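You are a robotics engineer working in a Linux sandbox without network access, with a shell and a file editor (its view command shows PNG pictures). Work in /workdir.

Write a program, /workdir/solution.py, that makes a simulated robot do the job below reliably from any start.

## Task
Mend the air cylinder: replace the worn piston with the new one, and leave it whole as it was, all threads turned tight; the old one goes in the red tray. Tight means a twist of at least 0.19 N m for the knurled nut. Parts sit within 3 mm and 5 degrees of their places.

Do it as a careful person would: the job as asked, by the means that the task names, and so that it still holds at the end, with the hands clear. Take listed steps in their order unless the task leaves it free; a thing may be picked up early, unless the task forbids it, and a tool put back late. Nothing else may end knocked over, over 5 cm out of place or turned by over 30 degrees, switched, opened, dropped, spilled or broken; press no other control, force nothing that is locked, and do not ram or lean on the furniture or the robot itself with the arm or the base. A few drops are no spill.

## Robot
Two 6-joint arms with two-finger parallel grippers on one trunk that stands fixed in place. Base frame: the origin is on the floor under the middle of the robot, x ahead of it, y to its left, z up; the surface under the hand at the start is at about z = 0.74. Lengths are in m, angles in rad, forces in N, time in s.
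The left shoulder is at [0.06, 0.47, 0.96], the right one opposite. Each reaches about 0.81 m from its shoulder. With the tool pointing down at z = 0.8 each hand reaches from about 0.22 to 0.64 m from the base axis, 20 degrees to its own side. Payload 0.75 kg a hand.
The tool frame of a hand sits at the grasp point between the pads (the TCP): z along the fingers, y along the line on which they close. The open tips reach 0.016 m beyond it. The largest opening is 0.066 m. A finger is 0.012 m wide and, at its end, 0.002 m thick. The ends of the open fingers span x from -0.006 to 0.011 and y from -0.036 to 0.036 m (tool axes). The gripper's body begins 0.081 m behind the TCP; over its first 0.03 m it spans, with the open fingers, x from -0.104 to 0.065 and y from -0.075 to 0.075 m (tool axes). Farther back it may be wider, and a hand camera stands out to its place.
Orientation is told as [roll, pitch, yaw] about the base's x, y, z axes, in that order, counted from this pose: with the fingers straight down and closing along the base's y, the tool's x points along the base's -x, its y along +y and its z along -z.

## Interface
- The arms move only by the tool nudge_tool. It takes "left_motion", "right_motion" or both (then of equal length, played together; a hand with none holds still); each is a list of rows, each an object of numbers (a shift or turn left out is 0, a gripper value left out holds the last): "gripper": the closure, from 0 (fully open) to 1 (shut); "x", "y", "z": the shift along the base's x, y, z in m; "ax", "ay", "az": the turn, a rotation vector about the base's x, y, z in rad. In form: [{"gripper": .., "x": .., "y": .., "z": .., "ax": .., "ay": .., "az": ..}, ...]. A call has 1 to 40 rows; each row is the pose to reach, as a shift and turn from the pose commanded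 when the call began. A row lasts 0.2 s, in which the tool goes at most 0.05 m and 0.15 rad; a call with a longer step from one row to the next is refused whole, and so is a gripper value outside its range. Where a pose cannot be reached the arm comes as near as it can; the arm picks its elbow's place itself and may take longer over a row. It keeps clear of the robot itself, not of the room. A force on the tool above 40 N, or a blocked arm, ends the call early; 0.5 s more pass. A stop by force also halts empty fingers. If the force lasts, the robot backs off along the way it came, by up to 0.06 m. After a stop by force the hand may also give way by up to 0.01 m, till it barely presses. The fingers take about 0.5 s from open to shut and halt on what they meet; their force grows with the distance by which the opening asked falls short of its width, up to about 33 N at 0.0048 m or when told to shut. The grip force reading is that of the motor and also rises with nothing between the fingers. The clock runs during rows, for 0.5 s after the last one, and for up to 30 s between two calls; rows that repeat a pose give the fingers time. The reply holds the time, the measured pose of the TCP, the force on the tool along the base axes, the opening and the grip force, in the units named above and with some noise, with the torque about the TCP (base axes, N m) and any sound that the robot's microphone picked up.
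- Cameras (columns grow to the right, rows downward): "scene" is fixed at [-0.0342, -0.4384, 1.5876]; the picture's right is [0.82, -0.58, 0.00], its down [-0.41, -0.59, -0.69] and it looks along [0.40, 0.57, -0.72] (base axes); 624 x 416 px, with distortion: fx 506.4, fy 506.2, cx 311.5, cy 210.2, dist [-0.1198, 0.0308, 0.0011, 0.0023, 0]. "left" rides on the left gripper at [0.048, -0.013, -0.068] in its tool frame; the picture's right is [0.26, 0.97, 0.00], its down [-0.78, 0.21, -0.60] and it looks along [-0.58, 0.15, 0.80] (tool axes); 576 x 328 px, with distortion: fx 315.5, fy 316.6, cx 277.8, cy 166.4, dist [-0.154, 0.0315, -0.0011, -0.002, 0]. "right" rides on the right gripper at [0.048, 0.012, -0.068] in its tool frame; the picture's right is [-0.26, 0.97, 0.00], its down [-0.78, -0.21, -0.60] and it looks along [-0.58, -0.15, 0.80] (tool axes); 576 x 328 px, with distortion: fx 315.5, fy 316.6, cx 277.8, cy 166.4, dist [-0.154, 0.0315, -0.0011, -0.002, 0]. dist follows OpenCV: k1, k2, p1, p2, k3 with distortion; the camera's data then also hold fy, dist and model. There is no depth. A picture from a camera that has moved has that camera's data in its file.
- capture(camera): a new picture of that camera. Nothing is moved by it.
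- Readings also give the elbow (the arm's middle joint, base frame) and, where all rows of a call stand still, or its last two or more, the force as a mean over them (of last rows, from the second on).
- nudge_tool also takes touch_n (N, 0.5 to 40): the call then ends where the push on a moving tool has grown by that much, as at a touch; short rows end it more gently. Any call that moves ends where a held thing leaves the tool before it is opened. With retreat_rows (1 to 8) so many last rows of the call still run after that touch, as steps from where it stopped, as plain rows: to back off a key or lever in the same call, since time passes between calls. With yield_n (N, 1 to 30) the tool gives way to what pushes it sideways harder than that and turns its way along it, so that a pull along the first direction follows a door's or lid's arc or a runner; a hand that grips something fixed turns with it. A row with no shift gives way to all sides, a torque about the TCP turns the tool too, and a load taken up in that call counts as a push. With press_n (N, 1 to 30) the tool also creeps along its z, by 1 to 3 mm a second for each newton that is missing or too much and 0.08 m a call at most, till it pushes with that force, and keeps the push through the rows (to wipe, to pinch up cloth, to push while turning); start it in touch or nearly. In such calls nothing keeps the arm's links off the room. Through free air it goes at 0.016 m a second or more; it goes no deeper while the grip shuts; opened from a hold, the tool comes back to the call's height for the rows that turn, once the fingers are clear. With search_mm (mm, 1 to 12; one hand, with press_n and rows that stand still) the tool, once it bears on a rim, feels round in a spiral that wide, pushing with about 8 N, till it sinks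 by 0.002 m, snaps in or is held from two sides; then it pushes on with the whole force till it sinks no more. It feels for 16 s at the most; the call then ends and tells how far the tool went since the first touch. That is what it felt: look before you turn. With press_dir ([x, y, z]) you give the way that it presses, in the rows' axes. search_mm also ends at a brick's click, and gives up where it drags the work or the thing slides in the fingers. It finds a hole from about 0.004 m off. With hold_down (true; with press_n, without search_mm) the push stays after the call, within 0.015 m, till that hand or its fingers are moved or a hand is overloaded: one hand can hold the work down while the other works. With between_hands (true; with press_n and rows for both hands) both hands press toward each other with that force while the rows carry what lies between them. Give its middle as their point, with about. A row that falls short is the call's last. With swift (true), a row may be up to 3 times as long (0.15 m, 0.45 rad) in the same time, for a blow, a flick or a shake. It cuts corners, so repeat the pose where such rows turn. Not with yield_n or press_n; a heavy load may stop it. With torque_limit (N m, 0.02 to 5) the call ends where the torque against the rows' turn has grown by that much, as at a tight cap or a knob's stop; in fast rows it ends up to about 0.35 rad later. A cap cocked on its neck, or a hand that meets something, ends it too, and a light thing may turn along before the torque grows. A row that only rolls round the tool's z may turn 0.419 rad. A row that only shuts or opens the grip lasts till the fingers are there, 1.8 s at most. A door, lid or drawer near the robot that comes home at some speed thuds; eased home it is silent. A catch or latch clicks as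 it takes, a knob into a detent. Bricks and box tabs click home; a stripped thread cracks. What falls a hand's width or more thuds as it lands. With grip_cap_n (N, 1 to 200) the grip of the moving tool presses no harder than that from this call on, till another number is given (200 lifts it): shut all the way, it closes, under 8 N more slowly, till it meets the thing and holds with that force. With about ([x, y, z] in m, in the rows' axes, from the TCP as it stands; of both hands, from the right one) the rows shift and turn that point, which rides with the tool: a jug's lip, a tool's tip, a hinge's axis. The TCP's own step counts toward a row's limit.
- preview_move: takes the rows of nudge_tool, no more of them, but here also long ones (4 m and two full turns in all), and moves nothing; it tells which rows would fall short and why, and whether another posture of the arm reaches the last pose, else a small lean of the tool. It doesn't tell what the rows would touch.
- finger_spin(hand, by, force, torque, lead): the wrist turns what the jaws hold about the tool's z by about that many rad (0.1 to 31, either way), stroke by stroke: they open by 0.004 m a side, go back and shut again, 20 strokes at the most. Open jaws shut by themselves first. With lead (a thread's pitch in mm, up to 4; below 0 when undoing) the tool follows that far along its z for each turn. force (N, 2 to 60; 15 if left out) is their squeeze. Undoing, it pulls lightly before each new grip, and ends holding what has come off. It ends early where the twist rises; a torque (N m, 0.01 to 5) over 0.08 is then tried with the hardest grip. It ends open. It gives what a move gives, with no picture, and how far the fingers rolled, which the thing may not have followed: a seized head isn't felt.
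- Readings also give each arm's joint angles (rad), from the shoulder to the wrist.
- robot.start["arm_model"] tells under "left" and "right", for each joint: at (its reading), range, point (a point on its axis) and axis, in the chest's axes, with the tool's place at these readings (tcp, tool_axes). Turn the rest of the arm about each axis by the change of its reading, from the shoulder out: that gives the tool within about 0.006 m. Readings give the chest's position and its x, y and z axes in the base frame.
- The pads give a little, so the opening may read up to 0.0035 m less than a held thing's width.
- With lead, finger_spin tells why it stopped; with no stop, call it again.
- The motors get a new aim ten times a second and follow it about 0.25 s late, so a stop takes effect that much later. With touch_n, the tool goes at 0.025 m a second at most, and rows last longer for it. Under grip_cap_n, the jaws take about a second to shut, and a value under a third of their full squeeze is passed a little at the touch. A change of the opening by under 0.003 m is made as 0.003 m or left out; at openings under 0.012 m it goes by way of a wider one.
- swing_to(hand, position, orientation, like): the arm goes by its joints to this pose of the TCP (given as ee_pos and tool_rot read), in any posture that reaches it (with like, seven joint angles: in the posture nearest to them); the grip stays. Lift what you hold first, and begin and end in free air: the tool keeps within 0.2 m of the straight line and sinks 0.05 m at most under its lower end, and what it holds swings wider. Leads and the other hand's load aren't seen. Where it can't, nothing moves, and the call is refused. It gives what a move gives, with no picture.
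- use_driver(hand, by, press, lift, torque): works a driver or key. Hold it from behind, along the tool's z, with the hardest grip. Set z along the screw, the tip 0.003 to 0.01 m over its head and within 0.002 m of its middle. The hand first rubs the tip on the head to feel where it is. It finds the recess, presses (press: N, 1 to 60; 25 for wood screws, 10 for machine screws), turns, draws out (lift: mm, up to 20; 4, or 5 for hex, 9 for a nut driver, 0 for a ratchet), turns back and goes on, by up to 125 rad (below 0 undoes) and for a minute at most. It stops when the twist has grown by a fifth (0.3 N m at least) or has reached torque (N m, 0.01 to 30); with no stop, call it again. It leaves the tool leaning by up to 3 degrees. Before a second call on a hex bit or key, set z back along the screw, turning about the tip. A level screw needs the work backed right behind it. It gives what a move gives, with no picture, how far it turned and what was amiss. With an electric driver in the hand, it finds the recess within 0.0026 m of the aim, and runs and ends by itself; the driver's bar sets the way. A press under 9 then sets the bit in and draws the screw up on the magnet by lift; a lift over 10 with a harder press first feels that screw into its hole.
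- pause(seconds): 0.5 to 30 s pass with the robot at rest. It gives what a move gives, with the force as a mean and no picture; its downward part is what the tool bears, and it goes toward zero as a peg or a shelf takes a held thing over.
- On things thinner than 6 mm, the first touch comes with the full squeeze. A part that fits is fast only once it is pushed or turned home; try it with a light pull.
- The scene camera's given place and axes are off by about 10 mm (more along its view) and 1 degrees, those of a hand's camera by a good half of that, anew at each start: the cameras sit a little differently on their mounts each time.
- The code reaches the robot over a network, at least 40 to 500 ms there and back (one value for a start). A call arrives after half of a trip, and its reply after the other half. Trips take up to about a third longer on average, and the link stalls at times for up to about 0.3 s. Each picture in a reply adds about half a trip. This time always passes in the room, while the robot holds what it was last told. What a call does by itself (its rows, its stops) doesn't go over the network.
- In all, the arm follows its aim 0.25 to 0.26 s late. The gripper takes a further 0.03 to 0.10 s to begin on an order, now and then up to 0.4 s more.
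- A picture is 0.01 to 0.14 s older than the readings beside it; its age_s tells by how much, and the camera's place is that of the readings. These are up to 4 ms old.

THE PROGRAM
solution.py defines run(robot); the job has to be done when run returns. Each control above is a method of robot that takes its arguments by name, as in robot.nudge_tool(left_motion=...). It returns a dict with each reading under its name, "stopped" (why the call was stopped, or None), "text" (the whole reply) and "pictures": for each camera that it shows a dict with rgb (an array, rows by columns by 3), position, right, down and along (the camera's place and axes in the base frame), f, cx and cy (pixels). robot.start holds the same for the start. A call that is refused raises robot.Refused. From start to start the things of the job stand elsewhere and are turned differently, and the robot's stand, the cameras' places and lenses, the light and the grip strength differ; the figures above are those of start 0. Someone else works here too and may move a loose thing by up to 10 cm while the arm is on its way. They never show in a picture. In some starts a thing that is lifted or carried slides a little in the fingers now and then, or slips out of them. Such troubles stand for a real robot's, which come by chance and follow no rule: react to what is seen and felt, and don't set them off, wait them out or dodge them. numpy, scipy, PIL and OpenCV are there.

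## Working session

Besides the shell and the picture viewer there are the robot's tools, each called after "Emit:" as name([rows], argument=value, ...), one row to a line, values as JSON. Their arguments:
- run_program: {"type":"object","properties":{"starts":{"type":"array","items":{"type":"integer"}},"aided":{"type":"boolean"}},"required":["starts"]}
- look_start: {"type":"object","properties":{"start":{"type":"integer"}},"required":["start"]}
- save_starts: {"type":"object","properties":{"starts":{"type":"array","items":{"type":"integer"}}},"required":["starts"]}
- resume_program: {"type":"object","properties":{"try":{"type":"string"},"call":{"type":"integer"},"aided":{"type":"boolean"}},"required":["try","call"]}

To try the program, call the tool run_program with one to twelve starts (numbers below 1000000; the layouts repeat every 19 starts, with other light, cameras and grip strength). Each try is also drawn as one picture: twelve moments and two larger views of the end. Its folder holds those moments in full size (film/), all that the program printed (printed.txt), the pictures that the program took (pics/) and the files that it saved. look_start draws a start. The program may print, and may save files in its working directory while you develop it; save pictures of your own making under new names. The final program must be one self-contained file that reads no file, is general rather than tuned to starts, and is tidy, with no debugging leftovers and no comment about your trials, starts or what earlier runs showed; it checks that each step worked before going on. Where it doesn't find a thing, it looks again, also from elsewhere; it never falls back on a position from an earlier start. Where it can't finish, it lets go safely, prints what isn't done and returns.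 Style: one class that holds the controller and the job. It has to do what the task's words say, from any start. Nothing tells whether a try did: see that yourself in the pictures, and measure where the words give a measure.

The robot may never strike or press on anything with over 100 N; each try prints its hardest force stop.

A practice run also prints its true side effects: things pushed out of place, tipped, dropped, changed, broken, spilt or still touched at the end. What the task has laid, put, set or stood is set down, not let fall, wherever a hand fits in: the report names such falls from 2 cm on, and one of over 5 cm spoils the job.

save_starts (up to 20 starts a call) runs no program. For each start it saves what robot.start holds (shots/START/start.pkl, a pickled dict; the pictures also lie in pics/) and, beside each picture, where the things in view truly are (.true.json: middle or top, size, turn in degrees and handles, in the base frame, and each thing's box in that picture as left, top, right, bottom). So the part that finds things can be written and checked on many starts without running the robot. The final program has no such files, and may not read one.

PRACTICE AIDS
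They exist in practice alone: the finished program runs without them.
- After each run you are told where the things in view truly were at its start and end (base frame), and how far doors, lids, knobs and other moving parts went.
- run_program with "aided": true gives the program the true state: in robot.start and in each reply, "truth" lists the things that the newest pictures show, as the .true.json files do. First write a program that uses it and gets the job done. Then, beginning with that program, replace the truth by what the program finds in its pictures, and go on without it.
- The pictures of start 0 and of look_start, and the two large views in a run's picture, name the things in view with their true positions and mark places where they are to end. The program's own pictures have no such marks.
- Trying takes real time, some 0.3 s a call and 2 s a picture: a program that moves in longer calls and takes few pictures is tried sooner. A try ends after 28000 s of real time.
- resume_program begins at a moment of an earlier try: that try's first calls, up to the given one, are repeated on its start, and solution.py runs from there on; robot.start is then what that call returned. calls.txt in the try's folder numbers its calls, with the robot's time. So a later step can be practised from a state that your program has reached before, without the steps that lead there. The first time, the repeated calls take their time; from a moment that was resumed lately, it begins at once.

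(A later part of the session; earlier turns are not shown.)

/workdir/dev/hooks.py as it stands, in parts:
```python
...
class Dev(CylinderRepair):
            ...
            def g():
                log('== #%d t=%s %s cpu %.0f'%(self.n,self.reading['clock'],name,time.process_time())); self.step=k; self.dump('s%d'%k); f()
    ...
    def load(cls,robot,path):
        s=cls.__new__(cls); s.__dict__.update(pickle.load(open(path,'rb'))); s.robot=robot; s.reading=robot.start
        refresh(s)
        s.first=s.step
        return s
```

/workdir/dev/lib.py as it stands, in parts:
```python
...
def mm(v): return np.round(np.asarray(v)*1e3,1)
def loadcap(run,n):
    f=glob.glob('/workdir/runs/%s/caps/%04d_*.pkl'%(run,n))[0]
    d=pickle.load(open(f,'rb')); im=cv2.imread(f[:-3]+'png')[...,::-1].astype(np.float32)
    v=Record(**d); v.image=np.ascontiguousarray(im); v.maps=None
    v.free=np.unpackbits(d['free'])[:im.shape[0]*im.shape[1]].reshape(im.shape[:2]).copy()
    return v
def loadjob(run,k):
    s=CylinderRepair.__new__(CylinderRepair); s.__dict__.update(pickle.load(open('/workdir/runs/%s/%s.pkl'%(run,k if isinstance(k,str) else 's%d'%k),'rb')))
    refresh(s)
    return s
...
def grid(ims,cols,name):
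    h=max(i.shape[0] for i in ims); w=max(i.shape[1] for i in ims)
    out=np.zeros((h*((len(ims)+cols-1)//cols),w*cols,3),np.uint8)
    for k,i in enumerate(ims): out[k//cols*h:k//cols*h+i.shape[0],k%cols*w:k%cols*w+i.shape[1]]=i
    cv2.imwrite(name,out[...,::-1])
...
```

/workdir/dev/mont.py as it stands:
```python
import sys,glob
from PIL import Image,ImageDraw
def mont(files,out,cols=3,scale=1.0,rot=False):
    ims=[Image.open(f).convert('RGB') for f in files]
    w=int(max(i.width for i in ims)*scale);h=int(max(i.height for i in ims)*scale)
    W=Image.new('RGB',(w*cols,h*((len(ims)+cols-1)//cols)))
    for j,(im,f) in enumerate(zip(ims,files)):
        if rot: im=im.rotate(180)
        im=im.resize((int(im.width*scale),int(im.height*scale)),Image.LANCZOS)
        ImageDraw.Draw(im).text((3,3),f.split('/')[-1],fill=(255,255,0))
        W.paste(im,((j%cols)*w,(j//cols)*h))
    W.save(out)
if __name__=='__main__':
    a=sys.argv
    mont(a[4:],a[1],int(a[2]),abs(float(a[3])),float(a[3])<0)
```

```bash
cd /workdir && cat src/c_parts.py; cat src/d_ctrl.py
```

```text
# ---------------------------------------------------------------------------------- the parts
# The cylinder's and the head's frames lie in the head's top face, a nut's and a piston's in its foot.

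HEAD_TOP = 0.098                              # above the bench
STUDS = [np.array([x, y, 0.0]) for x, y in ((-0.038, -0.038), (0.038, 0.038), (-0.038, 0.038), (0.038, -0.038))]
STUD_TOP = 0.014
THREAD = 0.0075                               # a nut's travel from the start of the thread to its seat
LEAD = 0.00125 / (2 * np.pi)                  # its travel for each radian
MOUTH_TOP = -0.016
BORE_FLOOR = -0.068
ROD_TOP = 0.057
TRAY_SIZE = np.array([0.15, 0.14, 0.03])
TRAY_FLOOR = 0.004

BODY = [box((-0.056, -0.072, -HEAD_TOP), (0.056, 0.072, -0.088)), plate(0.05, 0.05, 0.008, -0.088, BORE_FLOOR),
        rod((0, 0), 0.045, BORE_FLOOR, MOUTH_TOP),
        *(rod(stud, 0.0036, BORE_FLOOR, 0.0, ends=(False, False)) for stud in STUDS)]
MOUTH = [ring((0, 0), 0.0422, MOUTH_TOP)]
COVER = [plate(0.05, 0.05, 0.0085, -0.016, 0.0), rod((0, 0), 0.018, 0.0, 0.0168)]
TRAY = [box(TRAY_SIZE * (-0.5, -0.5, 0) + inset, TRAY_SIZE * (0.5, 0.5, 1) - cut) for inset, cut in
        (((0, 0, 0), (0, 0, 0.026)), ((0.144, 0, 0), 0), ((0, 0.134, 0), 0), (0, (0.144, 0, 0)), (0, (0, 0.134, 0)))]


def nut_shapes(centre):
    return [rod(centre, 0.01225, 0.006, 0.017, dark=1), ring(centre, 0.0044, 0.017),
            rod(centre, 0.0076, 0.0, 0.006, ends=(True, False)), ring(centre, 0.0045, 0.0)]


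# foot, contact, tips: heights of the underside, of the grip's middle and of the fingers' ends;
# width, span: the opening when held and when approached; leans: how far the hand can lean to set it down;
# swing: the step in which its pivoting in the fingers is searched; sway: lean kept in hand to right it;
# draw: the lift that frees it from the cylinder; stops: heights above its seat where it may stay;
# sunk: how many of its shapes are out of sight on its seat; ledge: where on the cylinder it may land;
# yaws: the turns to search when it stands; stances: the tilts at which it can rest, each with its leeway;
# margin: the distance to keep from the bench's edge; away: that from the cylinder, when it is put aside;
# least: the merit that a fit of it needs to have, off its seat;
# patch: points of its body, whose colour, beside the bench's, is under light and within blue.
NUT = dict(shapes=nut_shapes((0, 0)), foot=0.0, contact=0.0115, tips=0.002, width=0.0238, span=0.034, weight=0.0,
           leans=(-0.62, 0.75), swing=0.15, sway=0.0, draw=0.012, stops=(0, 0.0025, 0.005, THREAD, 0.011),
           sunk=0, ledge=0.0, yaws=(0,), stances=((0, 0.012), (np.pi / 2, 0.012), (0.87, 0.08), (np.pi, 0.012)),
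           margin=0.11, away=0.0, least=2.8)
HEAD = dict(shapes=COVER + [ring((0, 0), 0.0084, 0.0172)] + [ring(stud, 0.0046, 0.0) for stud in STUDS],
            foot=-0.016, contact=0.011, tips=0.0025, width=0.0357, span=0.052, weight=5.0,
            leans=(-0.6, 0.75), swing=0.07, sway=0.1, draw=0.09, stops=(0, 0.01, 0.02, 0.03),
            sunk=0, ledge=0.03, yaws=0.15 * np.array([0, -1, 1, -2, 2, -3, 3, -4, 4, -5, 5]),
            stances=((0, 0.012), (0, 0.15)),
            patch=circle((0, 0), 0.034, -0.004)[:, :3], margin=0.08, away=0.24, least=6.8, light=3.0, blue=(1.25, 3.0))
PISTON = dict(shapes=[rod((0, 0), 0.0395, 0.0015, 0.02), rod((0, 0), 0.008, 0.02, 0.1235)],
              foot=0.0, contact=0.098, tips=0.086, width=0.0155, span=0.044, weight=4.5,
              leans=(-1.1, 1.1), swing=0.05, sway=0.06, draw=0.1, stops=(0, 0.017, 0.034, 0.05),
              sunk=1, ledge=MOUTH_TOP, yaws=(0,), stances=((0, 0.012), (1.865, 0.03), (0.4, 0.15)),
              patch=circle((0, 0), 0.026, 0.012)[:, :3], margin=0.1, away=0.0, least=6.8, light=3.0, blue=(1.33, 3.0))
WORN_PISTON = dict(PISTON, light=1.0, blue=(1.07, 1.33))


def make_part(name, kind, seat):
    """A part of this kind, with its place in the cylinder's frame; its pose is yet to be found."""
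    solids = [shape.corners for shape in kind["shapes"] if shape.planes is not None]
    outline = np.concatenate(solids + [[kind["foot"] * UP]])
    return Record(name=name, seat=frame(seat), pose=None, seated=not kind["sunk"], dropped=False, searches=0, gave=0.0,
                  outline=outline, half=outline[:, 0].max(), hand=hand_points(kind["span"]), **kind)


def middle_of(part):
    """The point by which a part is gripped."""
    return apply(part.pose, part.contact * UP)


def agrees(part, pose):
    """Whether a pose is about the one that a part is believed to have."""
    return (part.pose is not None and norm(pose[:3, 3] - part.pose[:3, 3]) < 0.012
            and pose[:3, 2] @ part.pose[:3, 2] > 0.9)


def heights_of(part):
    return apply(part.pose, part.outline)[:, 2]


def on_bench(part):
    return heights_of(part).min() < TABLE + 0.008


def is_sound(part):
    """Whether a part stands upright, and did not get there by a fall."""
    return is_upright(part.pose) and not part.dropped


def resting(part, point, axes):
    """The pose with these axes in which a part rests on a point."""
    return frame(point - np.r_[part.contact * axes[:2, 2], (part.outline @ axes[2]).min()], axes)


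def gripping(part, axes, aside=0.003):
    """The tool's pose with these axes round a part, as deep as the fingertips may go."""
    floor = part.pose[2, 3] + part.tips if is_upright(part.pose) else heights_of(part).min() + 0.0015
    middle = np.r_[middle_of(part)[:2], max(middle_of(part)[2], floor + 0.007)]
    pose = frame(middle, axes) @ frame((-aside, 0, part.contact - part.tips - TIP))
    excess = max(floor - apply(pose, part.hand[:4])[:, 2].min(), 0)
    return pose @ frame((0, 0, excess / axes[2, 2]))


def crowding(part, tool, things):
    """How much of the hand, opened for a part, comes within a centimetre of the bench or of these things."""
    points = apply(tool, part.hand)
    return norm((0.01 - np.r_[gaps(points, things), points[4:, 2] - TABLE]).clip(min=0))


class CylinderRepair:
    """Controls both arms and does the job."""

    def __init__(self, robot):
        self.robot = robot
        self.reading = robot.start
        self.arms = {hand: self.make_arm(hand) for hand in HANDS}
        self.nuts = [make_part("nut", NUT, stud) for stud in STUDS]
        self.head = make_part("head", HEAD, (0, 0, 0))
        self.worn = make_part("worn piston", WORN_PISTON, (0, 0, BORE_FLOOR))
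        self.new = make_part("new piston", PISTON, (0, 0, BORE_FLOOR))
        self.parts = self.nuts + [self.head, self.worn, self.new]
        self.cylinder = self.tray = None
        self.reserved = []
        self.bench, self.inland = np.zeros(GRID.shape[:2], bool), np.zeros(GRID.shape[:2])
        self.corrections = {camera: np.eye(4) for camera in HANDS + ("scene",)}

    # ------------------------------------------------------------------------------ arm state

    def make_arm(self, hand):
        """The arm's model, with the wrist's roll counted about the tool's z, so that it tightens on either arm."""
        model, chest = self.robot.start["arm_model"][hand], np.array(self.robot.start["chest position"])
        axes = np.array(model["axis"])[JOINTS]
        tool = frame(model["tcp"] + chest, Rotation.from_matrix(np.array(model["tool_axes"]).T).as_matrix())
        signs = np.r_[np.ones(5), np.sign(axes[5] @ tool[:3, 2])]
        arm = Record(axes=axes * (signs / np.linalg.norm(axes, axis=1))[:, None], signs=signs, tool=tool,
                     points=np.array(model["point"])[JOINTS] + chest, zero=np.array(model["at"])[JOINTS] * signs,
                     limits=np.array(model["range"])[JOINTS].T,
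                     errors=np.zeros(15), covariance=None, sightings=[], mount=None, belief=None,
                     sag=SAG.copy(), strength=STRENGTH, part=None, grip=None, load=0.0, parked=False, setbacks=0)
        arm.limits[0, 2] = STRAIGHT_ELBOW
        arm.command = arm.angles = self.read_angles(arm, hand)
        return arm

    def read_pose(self, hand):
        axes = Rotation.from_euler("xyz", self.reading[hand + "_tool_rot"]).as_matrix() @ TOOL_DOWN
        return frame(self.reading[hand + "_ee_pos"], axes)

    def read_angles(self, arm, hand):
        """Joint angles refined by the tool's pose, which reads more finely."""
        angles, pose = np.array(self.reading[hand + "_joint angles"])[JOINTS] * arm.signs, self.read_pose(hand)
        now, jacobian = forward(arm, angles)
        weighted = jacobian.T * np.array([1e-4] * 3 + [1e-3] * 3) ** -2.0
        return angles + np.linalg.solve(weighted @ jacobian + np.eye(6) * 1e-3 ** -2, weighted @ pose_error(pose, now))

    def call(self, name, **arguments):
        try:
            reply = getattr(self.robot, name)(**arguments)
        except self.robot.Refused as refusal:
            raise RuntimeError("the robot refused a call: %s" % refusal) from refusal
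        if "left_ee_pos" in reply:
            self.reading = reply
            for hand, arm in self.arms.items():
                arm.angles = self.read_angles(arm, hand)
                if arm.part:
                    arm.part.pose = self.true_pose(hand) @ arm.grip
        return reply

    def true_pose(self, hand, angles=None, errors=None):
        """Where the tool truly is: the readings, corrected by the joints' and the base's errors."""
        arm = self.arms[hand]
        errors = arm.errors if errors is None else errors
        return shifted(forward(arm, (arm.angles if angles is None else angles) + errors[:6])[0], errors[6:9])

    def solve(self, hand, goal, near=None):
        """The joint readings at which the tool truly has this pose; without near, the wrist is wound as needed."""
        arm = self.arms[hand]
        for start in [np.r_[arm.angles[:5], roll] for roll in (0, -2, 2)] if near is None else [near]:
            angles, error = backward(arm, shifted(goal, -arm.errors[6:9]), start + arm.errors[:6])
            if error < 1e-3:
                return angles - arm.errors[:6]
        raise RuntimeError("a pose is out of the %s arm's reach" % hand)

    def can_reach(self, hand, *poses):
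        with suppress(RuntimeError):
            return all(self.stretch(hand, pose) < STRETCH + 0.002
                       and not meets_platform(forward(self.arms[hand], self.solve(hand, pose))[0]) for pose in poses)
        return False

    def opening(self, hand):
        return self.reading[hand + "_opening"]

    def shoulder(self, hand):
        return self.arms[hand].points[1] + self.arms[hand].errors[6:9]

    def outward(self, hand, point):
        """The bearing of a point from the arm's shoulder."""
        return bearing(point - self.shoulder(hand))

    def stretch(self, hand, pose):
        return norm(apply(pose, (0, 0, -WRIST)) - self.shoulder(hand))

    def moment(self, hand, pose, load):
        wrist, tip = apply(pose, [(0, 0, -WRIST), (0, 0, 0)]) - self.arms[hand].points[1]
        return shoulder_moment(norm(wrist[:2]), wrist[2], norm(tip[:2]), load)

    def least_lean(self, hand, point, load=0.0):
        """How far the fingers must lean outward to lift a load at a point; below zero where there is some to spare."""
        away, leans = point - self.shoulder(hand), np.arange(-0.2, 1.0, 0.005)
        out, up = norm(away[:2]) - WRIST * np.sin(leans), away[2] + WRIST * np.cos(leans)
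        moment = shoulder_moment(out, up, norm(away[:2]), load)
        excess = np.maximum(np.hypot(out, up) - STRETCH, moment - self.arms[hand].strength)
        return float(leans[excess < 0].min(initial=1.0 + max(excess[-1], 0)))

    def reachable(self, hand, pose, about=None):
        """The pose, leant outward about a point as far as the arm's reach requires."""
        about = pose[:3, 3] if about is None else about
        axis = np.cross(heading(self.outward(hand, about)), UP)
        for lean in np.arange(0, 1.2, 0.004):
            leant = turned_about(pose, about, lean * axis)
            if self.stretch(hand, leant) < STRETCH + 0.001:
                return leant
        raise RuntimeError("a place is out of the %s arm's reach" % hand)

    # ------------------------------------------------------------------------------ motion

    def send(self, hand, commands, opening=None, **options):
        """Play joint commands as rows of tool poses, after a row for a new opening; tells whether all ran."""
        arm = self.arms[hand]
        origin, rows, last = forward(arm, arm.command)[0], [], np.zeros(3)
        if opening is not None:
            rows.append({"gripper": float(np.clip(1 - opening / FULL_OPENING, 0, 1))})
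        for command in commands:
            step = pose_error(forward(arm, command)[0], origin)
            other = step[3:] * (1 - 2 * np.pi / max(norm(step[3:]), 1e-9))
            last = step[3:] = min(step[3:].copy(), other, key=lambda vector: norm(vector - last))
            rows.append(dict(zip(("x", "y", "z", "ax", "ay", "az"), step.tolist())))
        arm.parked = False
        reply = self.call("nudge_tool", **{hand + "_motion": rows}, **options)
        stopped = reply["stopped"] or "out of reach" in reply["text"]
        if stopped:
            self.anchor(hand)
        elif commands:
            arm.command = commands[-1]
        if arm.part and not self.holds(hand, arm.part):
            part, arm.part, arm.load = arm.part, None, 0.0
            self.note_fall(part)
            raise RuntimeError("the %s slipped out of the fingers" % part.name)
        return not stopped

    def note_fall(self, part):
        """Expect a part that has left the fingers on what was under it."""
        height = self.cylinder[2, 3] + part.ledge if apart(part.pose, self.cylinder) < 0.06 else TABLE - part.foot
        part.pose = levelled(part.pose, min(height, part.pose[2, 3]))
        part.dropped = True

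    def holds(self, hand, part):
        return 0.6 * part.width < self.opening(hand) < part.width + 0.005

    def holding_command(self, hand, angles):
        """The command under which the arm rests at these angles with its load."""
        arm = self.arms[hand]
        pose, jacobian = forward(arm, angles)
        return angles + arm.sag + SAG_BY_MOMENT * self.moment(hand, pose, 0.0) + jacobian[2] * arm.load / STIFFNESS

    def anchor(self, hand):
        """Give the arm an absolute aim where it stands, so that its commanded pose is known exactly."""
        arm = self.arms[hand]
        arm.command = self.holding_command(hand, arm.angles)
        pose = forward(arm, arm.command)[0]
        with suppress(RuntimeError):
            self.call("swing_to", hand=hand, position=pose[:3, 3].tolist(),
                      orientation=Rotation.from_matrix(pose[:3, :3] @ TOOL_DOWN).as_euler("xyz").tolist(),
                      like=np.insert(arm.command * arm.signs, 2, 0.0).tolist())

    def follow(self, hand, poses, opening=None, learn=False):
        """Lead the tool through these true poses, one row each, pushing the joints through their friction."""
        arm = self.arms[hand]
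        angles, commands = arm.angles, []
        lead = arm.command - self.holding_command(hand, angles)
        for pose in poses:
            following = self.solve(hand, pose, angles)
            friction = FRICTION + FRICTION_BY_MOMENT * self.moment(hand, pose, arm.load)
            lead = lead.clip(-friction, friction) + (following - angles) * friction / 0.0015
            lead = lead.clip(-friction, friction)
            angles = following
            commands.append(self.holding_command(hand, angles) + lead)
        commands = short_steps(arm, commands + [commands[-1], commands[-1], commands[-1] - 0.8 * lead])
        for first in range(0, len(commands), 39):
            if not self.send(hand, commands[first:first + 39], None if first else opening):
                if arm.load:
                    arm.strength = min(arm.strength, max(self.moment(hand, self.read_pose(hand), arm.load) - 0.06, 1.0))
                raise RuntimeError("the %s arm was held up" % hand)
        if learn and not arm.load:
            arm.sag += 0.1 * np.clip(angles - arm.angles, -0.01, 0.01)

    def move(self, hand, *goals, speed=0.12, **options):
        """Go straight from goal to goal, easing in and out."""
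        starts = (self.true_pose(hand),) + goals
        self.follow(hand, [pose for a, b in zip(starts, goals) for pose in eased(a, b, speed)], **options)

    def rise(self, hand, height, speed=0.08, **options):
        self.move(hand, self.reachable(hand, raised(self.true_pose(hand), height)), speed=speed, **options)

    def roll(self, hand, angle, step=0.4, rise=0.0, **options):
        """Turn the wrist's last joint to this angle, the rest of the arm only rising."""
        arm = self.arms[hand]
        goal = np.r_[backward(arm, raised(forward(arm, arm.command)[0], rise), arm.command)[0][:5], angle]
        count = int(abs(angle - arm.command[5]) / step) + 1
        return self.send(hand, list(np.linspace(arm.command, goal, count + 1)[1:]), **options)

    def set_opening(self, hand, opening):
        self.send(hand, [], opening)

    def travel(self, hand, goal, opening=None):
        """Go to a pose, passing above all that stands on the bench, once the other arm is out of the way."""
        for other in HANDS:
            if other != hand and self.cylinder is not None:
                self.park(other)
        self.cross(hand, goal, opening)

    def cross(self, hand, goal, opening=None):
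        """Go to a pose; a nut, which would bounce far off the cylinder, is taken round it and not over it."""
        arm, start = self.arms[hand], self.true_pose(hand)
        skirt = arm.part is not None and arm.part.name == "nut"
        lowest = apply(arm.grip, arm.part.outline) if arm.part else np.array([TIP * UP])
        others = [part for part in self.parts if part.pose is not None and part is not arm.part]
        tops = [heights_of(part).max() for part in others if not (skirt and self.on_axis(part))]
        overhang = -min((lowest @ pose[2, :3]).min() for pose in (start, goal))
        height = max([TABLE + HEAD_TOP + STUD_TOP] + tops) + 0.018 + overhang
        winding, way = self.solve(hand, goal)[5], [goal]
        unwind = abs(winding - arm.angles[5]) > 1.2
        if apart(start, goal) > 0.03 or angle_between(start, goal) > 0.6 or unwind:
            if start[2, 3] < height - 0.005:
                self.rise(hand, height - start[2, 3], 0.12)
            if goal[2, 3] < height - 0.005:
                way.insert(0, self.reachable(hand, raised(goal, height - goal[2, 3])))
            self.anchor(hand)
        if unwind:
            self.roll(hand, winding)
        if skirt:
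            way[:1] = self.detour(hand, self.true_pose(hand), way[0])
        self.move(hand, *way, speed=0.15, opening=opening, learn=True)

    def detour(self, hand, start, goal):
        """The poses that bend a straight way round the cylinder, the goal last."""
        poses = [between(start, goal, share) for share in np.linspace(0, 1, 12)]
        nearest = min(poses, key=lambda pose: apart(pose, self.cylinder))
        distance = apart(nearest, self.cylinder)
        if distance > 0.078 or nearest is poses[0] or nearest is poses[-1]:
            return [goal]
        out = heading(bearing((nearest - self.cylinder)[:3, 3]))
        via = self.reachable(hand, shifted(nearest, (0.095 - distance) * out))
        return self.detour(hand, start, via) + self.detour(hand, via, goal)

    def park(self, hand):
        """Take a hand to its own side, from where its camera overlooks the work."""
        arm = self.arms[hand]
        if not arm.parked:
            side = np.sign(self.shoulder(hand)[1])
            self.cross(hand, tool_pose(self.shoulder(hand) + (0.24, -0.03 * side, 0.1), -0.9 * side, 0.5), FULL_OPENING)
            arm.parked = True

    # ------------------------------------------------------------------------------ calibration

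    def calibrate_camera(self, hand):
        """Find the camera's place on the hand from the open fingers in its picture."""
        arm, view = self.arms[hand], make_view(self.call("capture", camera=hand)["pictures"][hand])
        nominal, fingers = inverse(view.pose) @ self.read_pose(hand), finger_edges(self.opening(hand))

        def edges_at(pose):
            return fingers[in_view(view, project(view, apply(pose, fingers[:, :3])))]

        guesses = slide_edges(view, edges_at, [raised(nominal, z) for z in np.arange(-0.024, 0.025, 0.003)], 60, 4)
        fit = max((fit_edges(view, edges_at, guess, [0.01] * 3 + [0.008] * 3, (10, 7, 5, 3, 2, 2), nominal)
                   for guess in guesses), key=lambda fit: fit.score)
        arm.mount = inverse(fit.pose)
        arm.belief = np.diag(np.array([0.05, 0.004, 0.004, 0.06, 0.06, 0.04, 0.02, 0.02, 0.005] + [0.01] * 6) ** -2.0)
        arm.belief[9:, 9:] += fit.information
        arm.covariance = np.linalg.inv(arm.belief)
        return fit.score > 0.75

    def camera_pose(self, hand, angles=None, errors=None):
        arm = self.arms[hand]
        errors = arm.errors if errors is None else errors
        return self.true_pose(hand, angles, errors) @ offset(errors[9:]) @ arm.mount

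    def mount(self, hand):
        return offset(self.arms[hand].errors[9:]) @ self.arms[hand].mount

    def look(self, camera):
        """A new picture; for a hand, with the camera's true pose and the fingers noted."""
        view = make_view(self.call("capture", camera=camera)["pictures"][camera])
        view.camera = camera
        if camera in HANDS:
            view.pose, view.angles = self.camera_pose(camera), self.arms[camera].angles
            add_fingers(view, self.mount(camera), self.opening(camera))
        return view

    def overview(self):
        """Pictures from the scene camera and from the parked hands."""
        views = [self.look(camera) for camera in ["scene"] + [hand for hand in HANDS if self.arms[hand].parked]]
        for view in views:
            view.pose = self.corrections[view.camera] @ view.pose
        return views

    def sensitivity(self, hand, angles):
        """How the cylinder seems displaced, in its own frame, for each of the arm's errors."""
        errors = self.arms[hand].errors
        base = inverse(self.cylinder) @ self.camera_pose(hand, angles)
        return np.stack([offset_of(base @ inverse(self.camera_pose(hand, angles, errors + 1e-5 * unit)) @ self.cylinder)
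                         for unit in np.eye(len(errors))], 1) / 1e-5

    def recalibrate(self, hand):
        """Fit the arm's errors to all its sightings of the cylinder."""
        arm = self.arms[hand]
        for _ in range(2 if len(arm.sightings) < 4 else 1):
            total, pull = arm.belief.copy(), -arm.belief @ arm.errors
            for seen in arm.sightings:
                miss = offset_of(inverse(self.cylinder) @ self.camera_pose(hand, seen.angles) @ seen.pose)
                if len(arm.sightings) < 5:
                    seen.jacobian = self.sensitivity(hand, seen.angles)
                total += seen.jacobian.T @ seen.weight @ seen.jacobian
                pull += seen.jacobian.T @ seen.weight @ miss
            arm.covariance = np.linalg.inv(total)
            arm.errors = arm.errors + arm.covariance @ pull

    def cylinder_shapes(self):
        shapes = BODY + (COVER if self.head.seated else MOUTH)
        for nut, stud in zip(self.nuts, STUDS):
            shapes += nut_shapes(stud) if nut.seated else [rod(stud, 0.004, 0.0, STUD_TOP - 0.0004, ends=(False, True))]
        return shapes

    def loose_shapes(self, but=None):
        return [(part.shapes, part.pose) for part in self.parts
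                if part.pose is not None and not part.seated and part is not but]

    def sight_cylinder(self, view, search=False):
        """Fit the cylinder in a hand's picture and improve that arm's calibration by it."""
        hand, arm, shapes = view.camera, self.arms[view.camera], self.cylinder_shapes()
        expected = inverse(view.pose) @ self.cylinder
        jacobian = self.sensitivity(hand, view.angles)
        noise = np.diag(np.array([0.0003] * 3 + [0.0012] * 3) ** 2)
        spread = 4 * jacobian @ arm.covariance @ jacobian.T + 25 * noise
        covers = [(other, inverse(view.pose) @ pose) for other, pose in self.loose_shapes()]

        def edges_at(pose):
            return visible_edges(view, shapes, pose, covers)

        def best(guesses, windows=(10, 8, 6, 4, 3, 2, 2)):
            fits = [fit_edges(view, edges_at, guess, spread, windows, expected) for guess in guesses]
            return max(fits + [no_fit(expected)], key=merit)

        if search:
            trials = [shifted(expected @ frame(axes=turn(yaw * UP)), expected[:3, 3] * scale)
                      for yaw in (-0.07, 0, 0.07) for scale in (-0.06, 0, 0.06)]
            rough = best(slide_edges(view, edges_at, trials, 80)).pose
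            fit = best([rough] + [rough @ frame(axes=turn(0.09 * heading(k * np.pi / 3))) for k in range(6)])
        else:
            fit = best([expected], (5, 3, 2, 2))
        if fit.score < (0.68 if search else 0.55) or fit.count < 60:
            return False
        weight = fit.information @ np.linalg.inv(np.eye(6) + noise @ fit.information)
        arm.sightings.append(Record(angles=view.angles, pose=fit.pose, weight=weight, jacobian=jacobian))
        self.recalibrate(hand)
        view.pose = self.camera_pose(hand, view.angles)
        return True

    def view_pose(self, hand, point, distance, swing=0.0, lean=0.0):
        """A tool pose from which the camera sees the point clear of the fingers."""
        out = self.outward(hand, point)
        pose = turned_about(tool_pose(point, out + swing), point, lean * np.cross(heading(out), UP))
        pose = pose @ frame((0.3 * distance + 0.012, 0, -distance))
        return self.reachable(hand, raised(pose, 0.01), point) @ frame((0, 0, 0.01))

    def calibrate_arm(self, hand):
        """Look at the cylinder from several sides; tells whether it was there."""
        arm = self.arms[hand]
        for distance, swing, lean in ((0.14, 0, 0.1), (0.12, 0.9, 0), (0.13, 0, 0.3), (0.12, -0.9, 0),
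                                      (0.17, 0.4, 0.2), (0.17, -0.4, 0)):
            if len(arm.sightings) < 4:
                self.travel(hand, self.view_pose(hand, self.cylinder[:3, 3], distance, swing, lean))
                view = self.look(hand)
                if self.sight_cylinder(view, search=True) and len(arm.sightings) > 2:
                    self.note_bench(view)
        return len(arm.sightings) > 2
```

```bash
cd /workdir && cat > /tmp/a.py <<'E'
exec(open('/workdir/dev/lib.py').read())
run='034_start130'
ims=[]
for n in (146,200,211,201,206,214):
    v=loadcap(run,n); print(n,v.camera,'belief new',mm(v.parts[6][0][:3,3]),[ (t['name'],t['centre'],t.get('yaw')) for t in v.truth or [] if t['name'] in('new piston','red tray') and 'centre' in t])
    ims.append((255*(v.image/255.)**.75).astype(np.uint8))
grid(ims,3,'/tmp/g.png')
s=loadjob(run,'l240'); print(mm(s.cylinder[:3,3]),mm(s.shift),mm(s.tray[:3,3]),mm(s.new.pose[:3,3]))
E
python3 /tmp/a.py; grep -n "def hand_points" -A22 src/a_geom.py src/b_vision.py | cut -d- -f3-; grep -n "def gaps" -A22 src/*.py | cut -d- -f3-
```

```text
146 scene belief new [356.4 178.9 738.6] [('new piston', [0.346, 0.168, 0.802], 25.0), ('red tray', [0.506, 0.171, 0.755], -97.0)]
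200 scene belief new [355.9 178.9 738.6] [('new piston', [0.346, 0.168, 0.802], 25.0), ('red tray', [0.506, 0.171, 0.755], -97.0)]
211 scene belief new [335.9 171.3 739.9] [('new piston', [0.348, 0.168, 0.802], 23.0), ('red tray', [0.506, 0.171, 0.755], -97.0)]
201 right belief new [355.9 178.9 738.6] [('new piston', [0.346, 0.168, 0.802], 25.0), ('red tray', [0.506, 0.171, 0.755], -97.0)]
206 left belief new [335.9 171.3 739.9] [('new piston', [0.346, 0.168, 0.802], 25.0), ('red tray', [0.506, 0.171, 0.755], -97.0)]
214 left belief new [337.7 170.7 739.8] [('new piston', [0.348, 0.168, 0.802], 23.0), ('red tray', [0.506, 0.171, 0.755], -97.0)]
[433.2   4.6 838. ] [ -7.2 -14.6   0. ] [498.8 170.  740. ] [337.7 170.7 739.8]
src/a_geom.py:177:def hand_points(opening):
    """Points on the underside of hand and wrist in the tool frame, the four corners of the fingertips first."""
    sections = ((0.016, -0.0017, 0.0082, 0.002), (0.0, -0.007, 0.012, 0.009),
                (-0.016, -0.014, 0.016, 0.017), (-0.04, -0.023, 0.025, 0.027))
    fingers = [(x, side * (opening / 2 + out), z) for z, *across, out in sections for x in across for side in (-1, 1)]
    camera = product((0.04, 0.052, 0.064), np.linspace(-0.03, 0.03, 5), [-0.056])
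    rail = product(np.linspace(-0.03, 0.065, 7), np.linspace(-0.077, 0.077, 11), [-0.072])
    block = product(np.linspace(-0.112, -0.04, 6), np.linspace(-0.05, 0.05, 7), [-0.09])
    wrist = [0.05 * way - back * UP for way in COMPASS for back in np.arange(0.12, 0.25, 0.02)]
    return np.array([*fingers, *camera, *rail, *block, *wrist])


def meets_platform(tool):
    """Whether the hand comes too near to the platform that carries the arms."""
    points = apply(tool, [(0, 0, -0.083), (-0.06, 0, -0.154)])
    return (points[:, 0] < np.interp(points[:, 2], (0.8, 0.9, 0.93), (0.255, 0.215, 0.0))).any()


def shoulder_moment(wrist_out, wrist_up, tip_out, load):
    """What arm and load weigh on the shoulder, in kg m, from where the wrist and the TCP are."""
    upper, fore, stretch = 0.306, 0.3, np.hypot(wrist_out, wrist_up)
    bend = np.arccos(np.clip((stretch ** 2 + upper ** 2 - fore ** 2) / (2 * stretch * upper), -1, 1))
    elbow_out = upper * np.cos(np.arctan2(wrist_up, wrist_out) + bend)
src/b_vision.py:84:def gaps(points, things):
    """For each point, about how far it is outside these things, given as (shapes, pose)."""
    least = np.inf
    for shapes, pose in things:
        local = apply(inverse(pose), points)
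        for shape in shapes:
            if shape.planes is not None:
                least = np.minimum(least, (local @ shape.planes.T - shape.reach).max(-1))
    return least


def finger_edges(opening):
    """The straight edges of both fingertips in the tool frame."""
    lines = [((0.0087, 0.0030, 0.0135), (0.0132, 0.0128, -0.0090), 0.0018),
             ((-0.0001, 0.0, 0.0161), (0.0066, 0.0, 0.0160), 0.0011),
             ((-0.0196, 0.0049, -0.0339), (-0.0022, 0.0001, 0.0148), 0.0026)]
    edges = []
    for side in (1, -1):
        for a, b, step in lines:
            ends = [(np.array(p) + [0, opening / 2, 0]) * [1, side, 1] for p in (a, b)]
            edges.append(segment(*ends[::-side], dark=1, step=step))
    return np.concatenate(edges)
```

View /tmp/g.png

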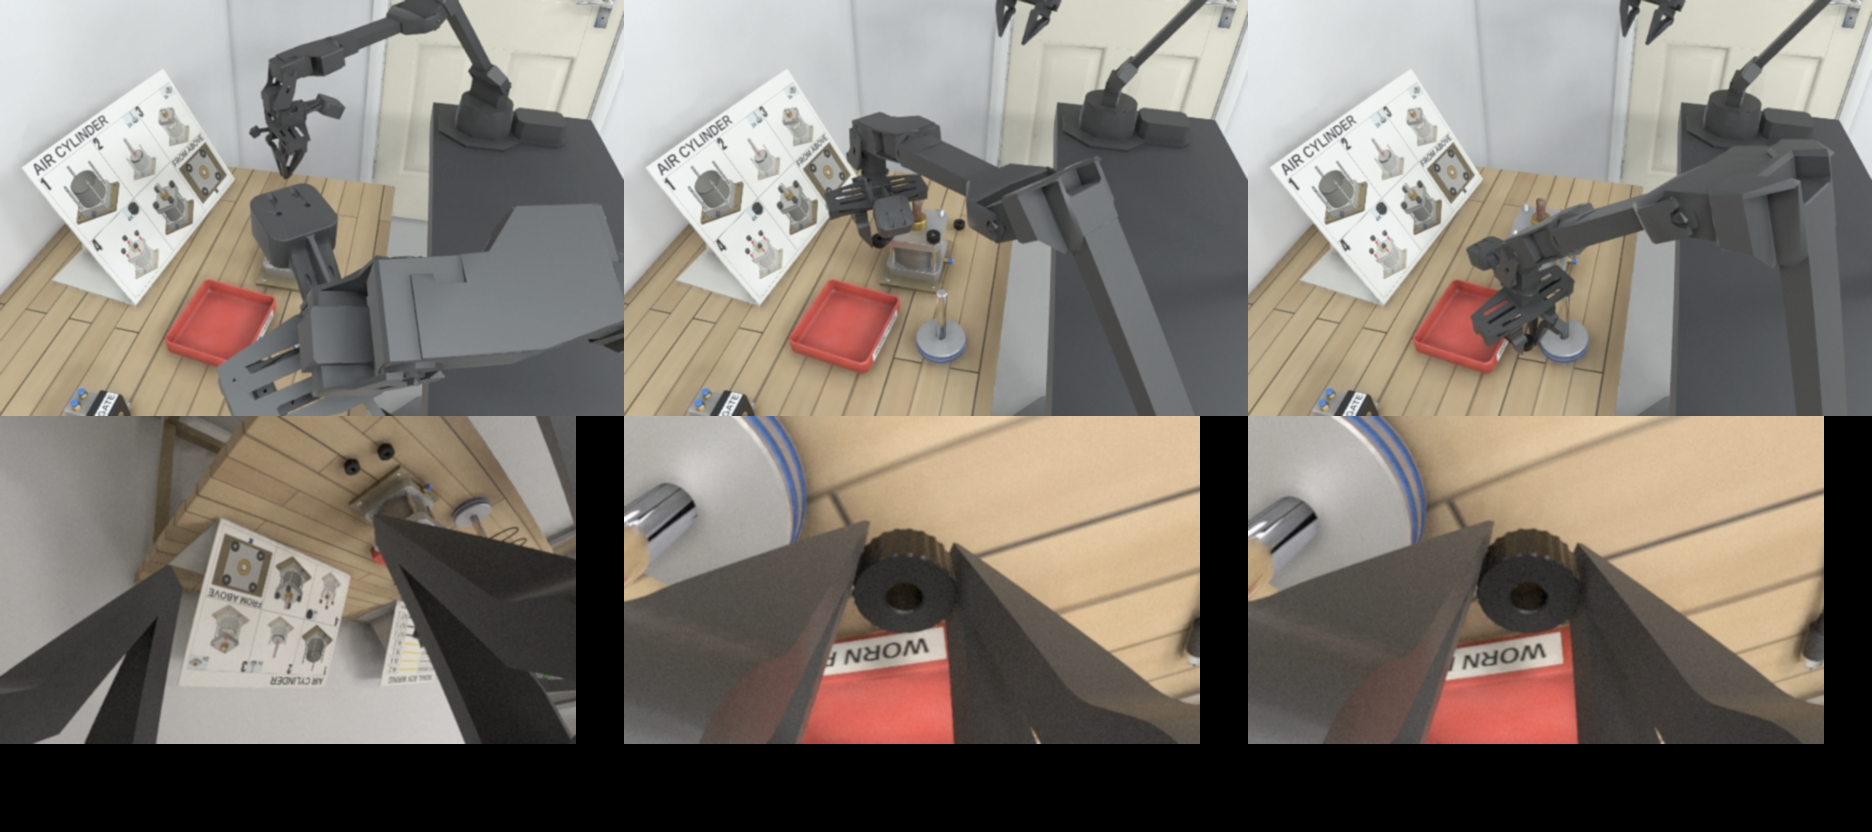

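```bash
cd /workdir && cat > /tmp/a.py <<'E'
exec(open('/workdir/dev/lib.py').read())
import os
for d in sorted(glob.glob('/workdir/runs/03[234]_start*')):
    run=os.path.basename(d)
    try: s=loadjob(run,1)
    except Exception as e: continue
    ls=sorted(glob.glob(d+'/l*.pkl')); sh=pickle.load(open(ls[-1],'rb')).get('shift')
    print(run,'shift',mm(sh)[:2] if sh is not None else None,{c:int(not np.allclose(m,np.eye(4))) for c,m in s.corrections.items()})
E
python3 /tmp/a.py; sed -n '258,268p' runs/034_start130/calls.txt | cut -c1-260; python3 dev/mont.py /tmp/g.png 3 1 runs/034_start130/caps/{0240,0244,0251,0258,0271,0289}_left.png
```

```text
032_start0 shift [ 9.9 13.1] {'left': 0, 'right': 1, 'scene': 1}
032_start1 shift [ 10.9 -20.3] {'left': 1, 'right': 1, 'scene': 1}
032_start11 shift [-0.6 -2.1] {'left': 0, 'right': 1, 'scene': 1}
032_start13 shift [15.7  1.4] {'left': 0, 'right': 1, 'scene': 1}
032_start14 shift [10.4  0.5] {'left': 0, 'right': 1, 'scene': 1}
032_start15 shift [14.4  3.2] {'left': 0, 'right': 1, 'scene': 1}
032_start16 shift [ 8.5 27.4] {'left': 1, 'right': 1, 'scene': 1}
032_start17 shift [ -6.8 -11.8] {'left': 0, 'right': 1, 'scene': 1}
032_start18 shift [-15.2   8.8] {'left': 0, 'right': 1, 'scene': 1}
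032_start2 shift [-3.  11.4] {'left': 0, 'right': 1, 'scene': 0}
032_start4 shift [ 3.3 12.9] {'left': 1, 'right': 1, 'scene': 1}
032_start6 shift [  1.1 -14.9] {'left': 1, 'right': 0, 'scene': 1}
033_start100 shift [-10.2  -0.4] {'left': 0, 'right': 1, 'scene': 1}
033_start102 shift [  2.4 -12.8] {'left': 1, 'right': 0, 'scene': 0}
033_start103 shift [15.7  9.9] {'left': 0, 'right': 1, 'scene': 1}
033_start104 shift [1.1 5.3] {'left': 1, 'right': 1, 'scene': 0}
033_start105 shift [-5.3  2.4] {'left': 0, 'right': 1, 'scene': 1}
033_start106 shift [10.8  3.8] {'left': 0, 'right': 1, 'scene': 1}
033_start107 shift [-6.6  0.6] {'left': 0, 'right': 1, 'scene': 1}
033_start110 shift [8.2 0.4] {'left': 0, 'right': 1, 'scene': 0}
033_start13 shift [15.7  1.5] {'left': 0, 'right': 1, 'scene': 1}
033_start95 shift [-6.1 12.9] {'left': 1, 'right': 1, 'scene': 1}
033_start96 shift [-10.6  -7.5] {'left': 0, 'right': 1, 'scene': 1}
033_start98 shift [6.7 8.6] {'left': 1, 'right': 1, 'scene': 1}
034_start102 shift [  2.3 -12.5] {'left': 1, 'right': 0, 'scene': 0}
034_start114 shift [-6.5  5.9] {'left': 1, 'right': 1, 'scene': 1}
034_start115 shift [17.6  3.6] {'left': 1, 'right': 1, 'scene': 1}
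034_start116 shift [ 2.8 12.2] {'left': 0, 'right': 1, 'scene': 1}
034_start118 shift [11.  16.4] {'left': 1, 'right': 0, 'scene': 1}
034_start120 shift [-2.7 -8.2] {'left': 0, 'right': 0, 'scene': 1}
034_start121 shift [  4.  -12.5] {'left': 1, 'right': 0, 'scene': 0}
034_start127 shift [-5.7 -7.9] {'left': 0, 'right': 1, 'scene': 1}
034_start128 shift [-20.4   5.3] {'left': 0, 'right': 1, 'scene': 0}
034_start130 shift [ -7.2 -14.6] {'left': 1, 'right': 1, 'scene': 0}
034_start131 shift [11.6  0.3] {'left': 0, 'right': 1, 'scene': 1}
034_start132 shift [11.2  7.6] {'left': 0, 'right': 1, 'scene': 1}
258 602.0 s capture
259 608.1 s nudge_tool
260 608.9 s swing_to
261 610.1 s nudge_tool
262 614.6 s nudge_tool
263 617.2 s nudge_tool
264 618.2 s nudge_tool
265 619.0 s swing_to
266 620.8 s nudge_tool
267 623.0 s nudge_tool
268 626.1 s nudge_tool
```

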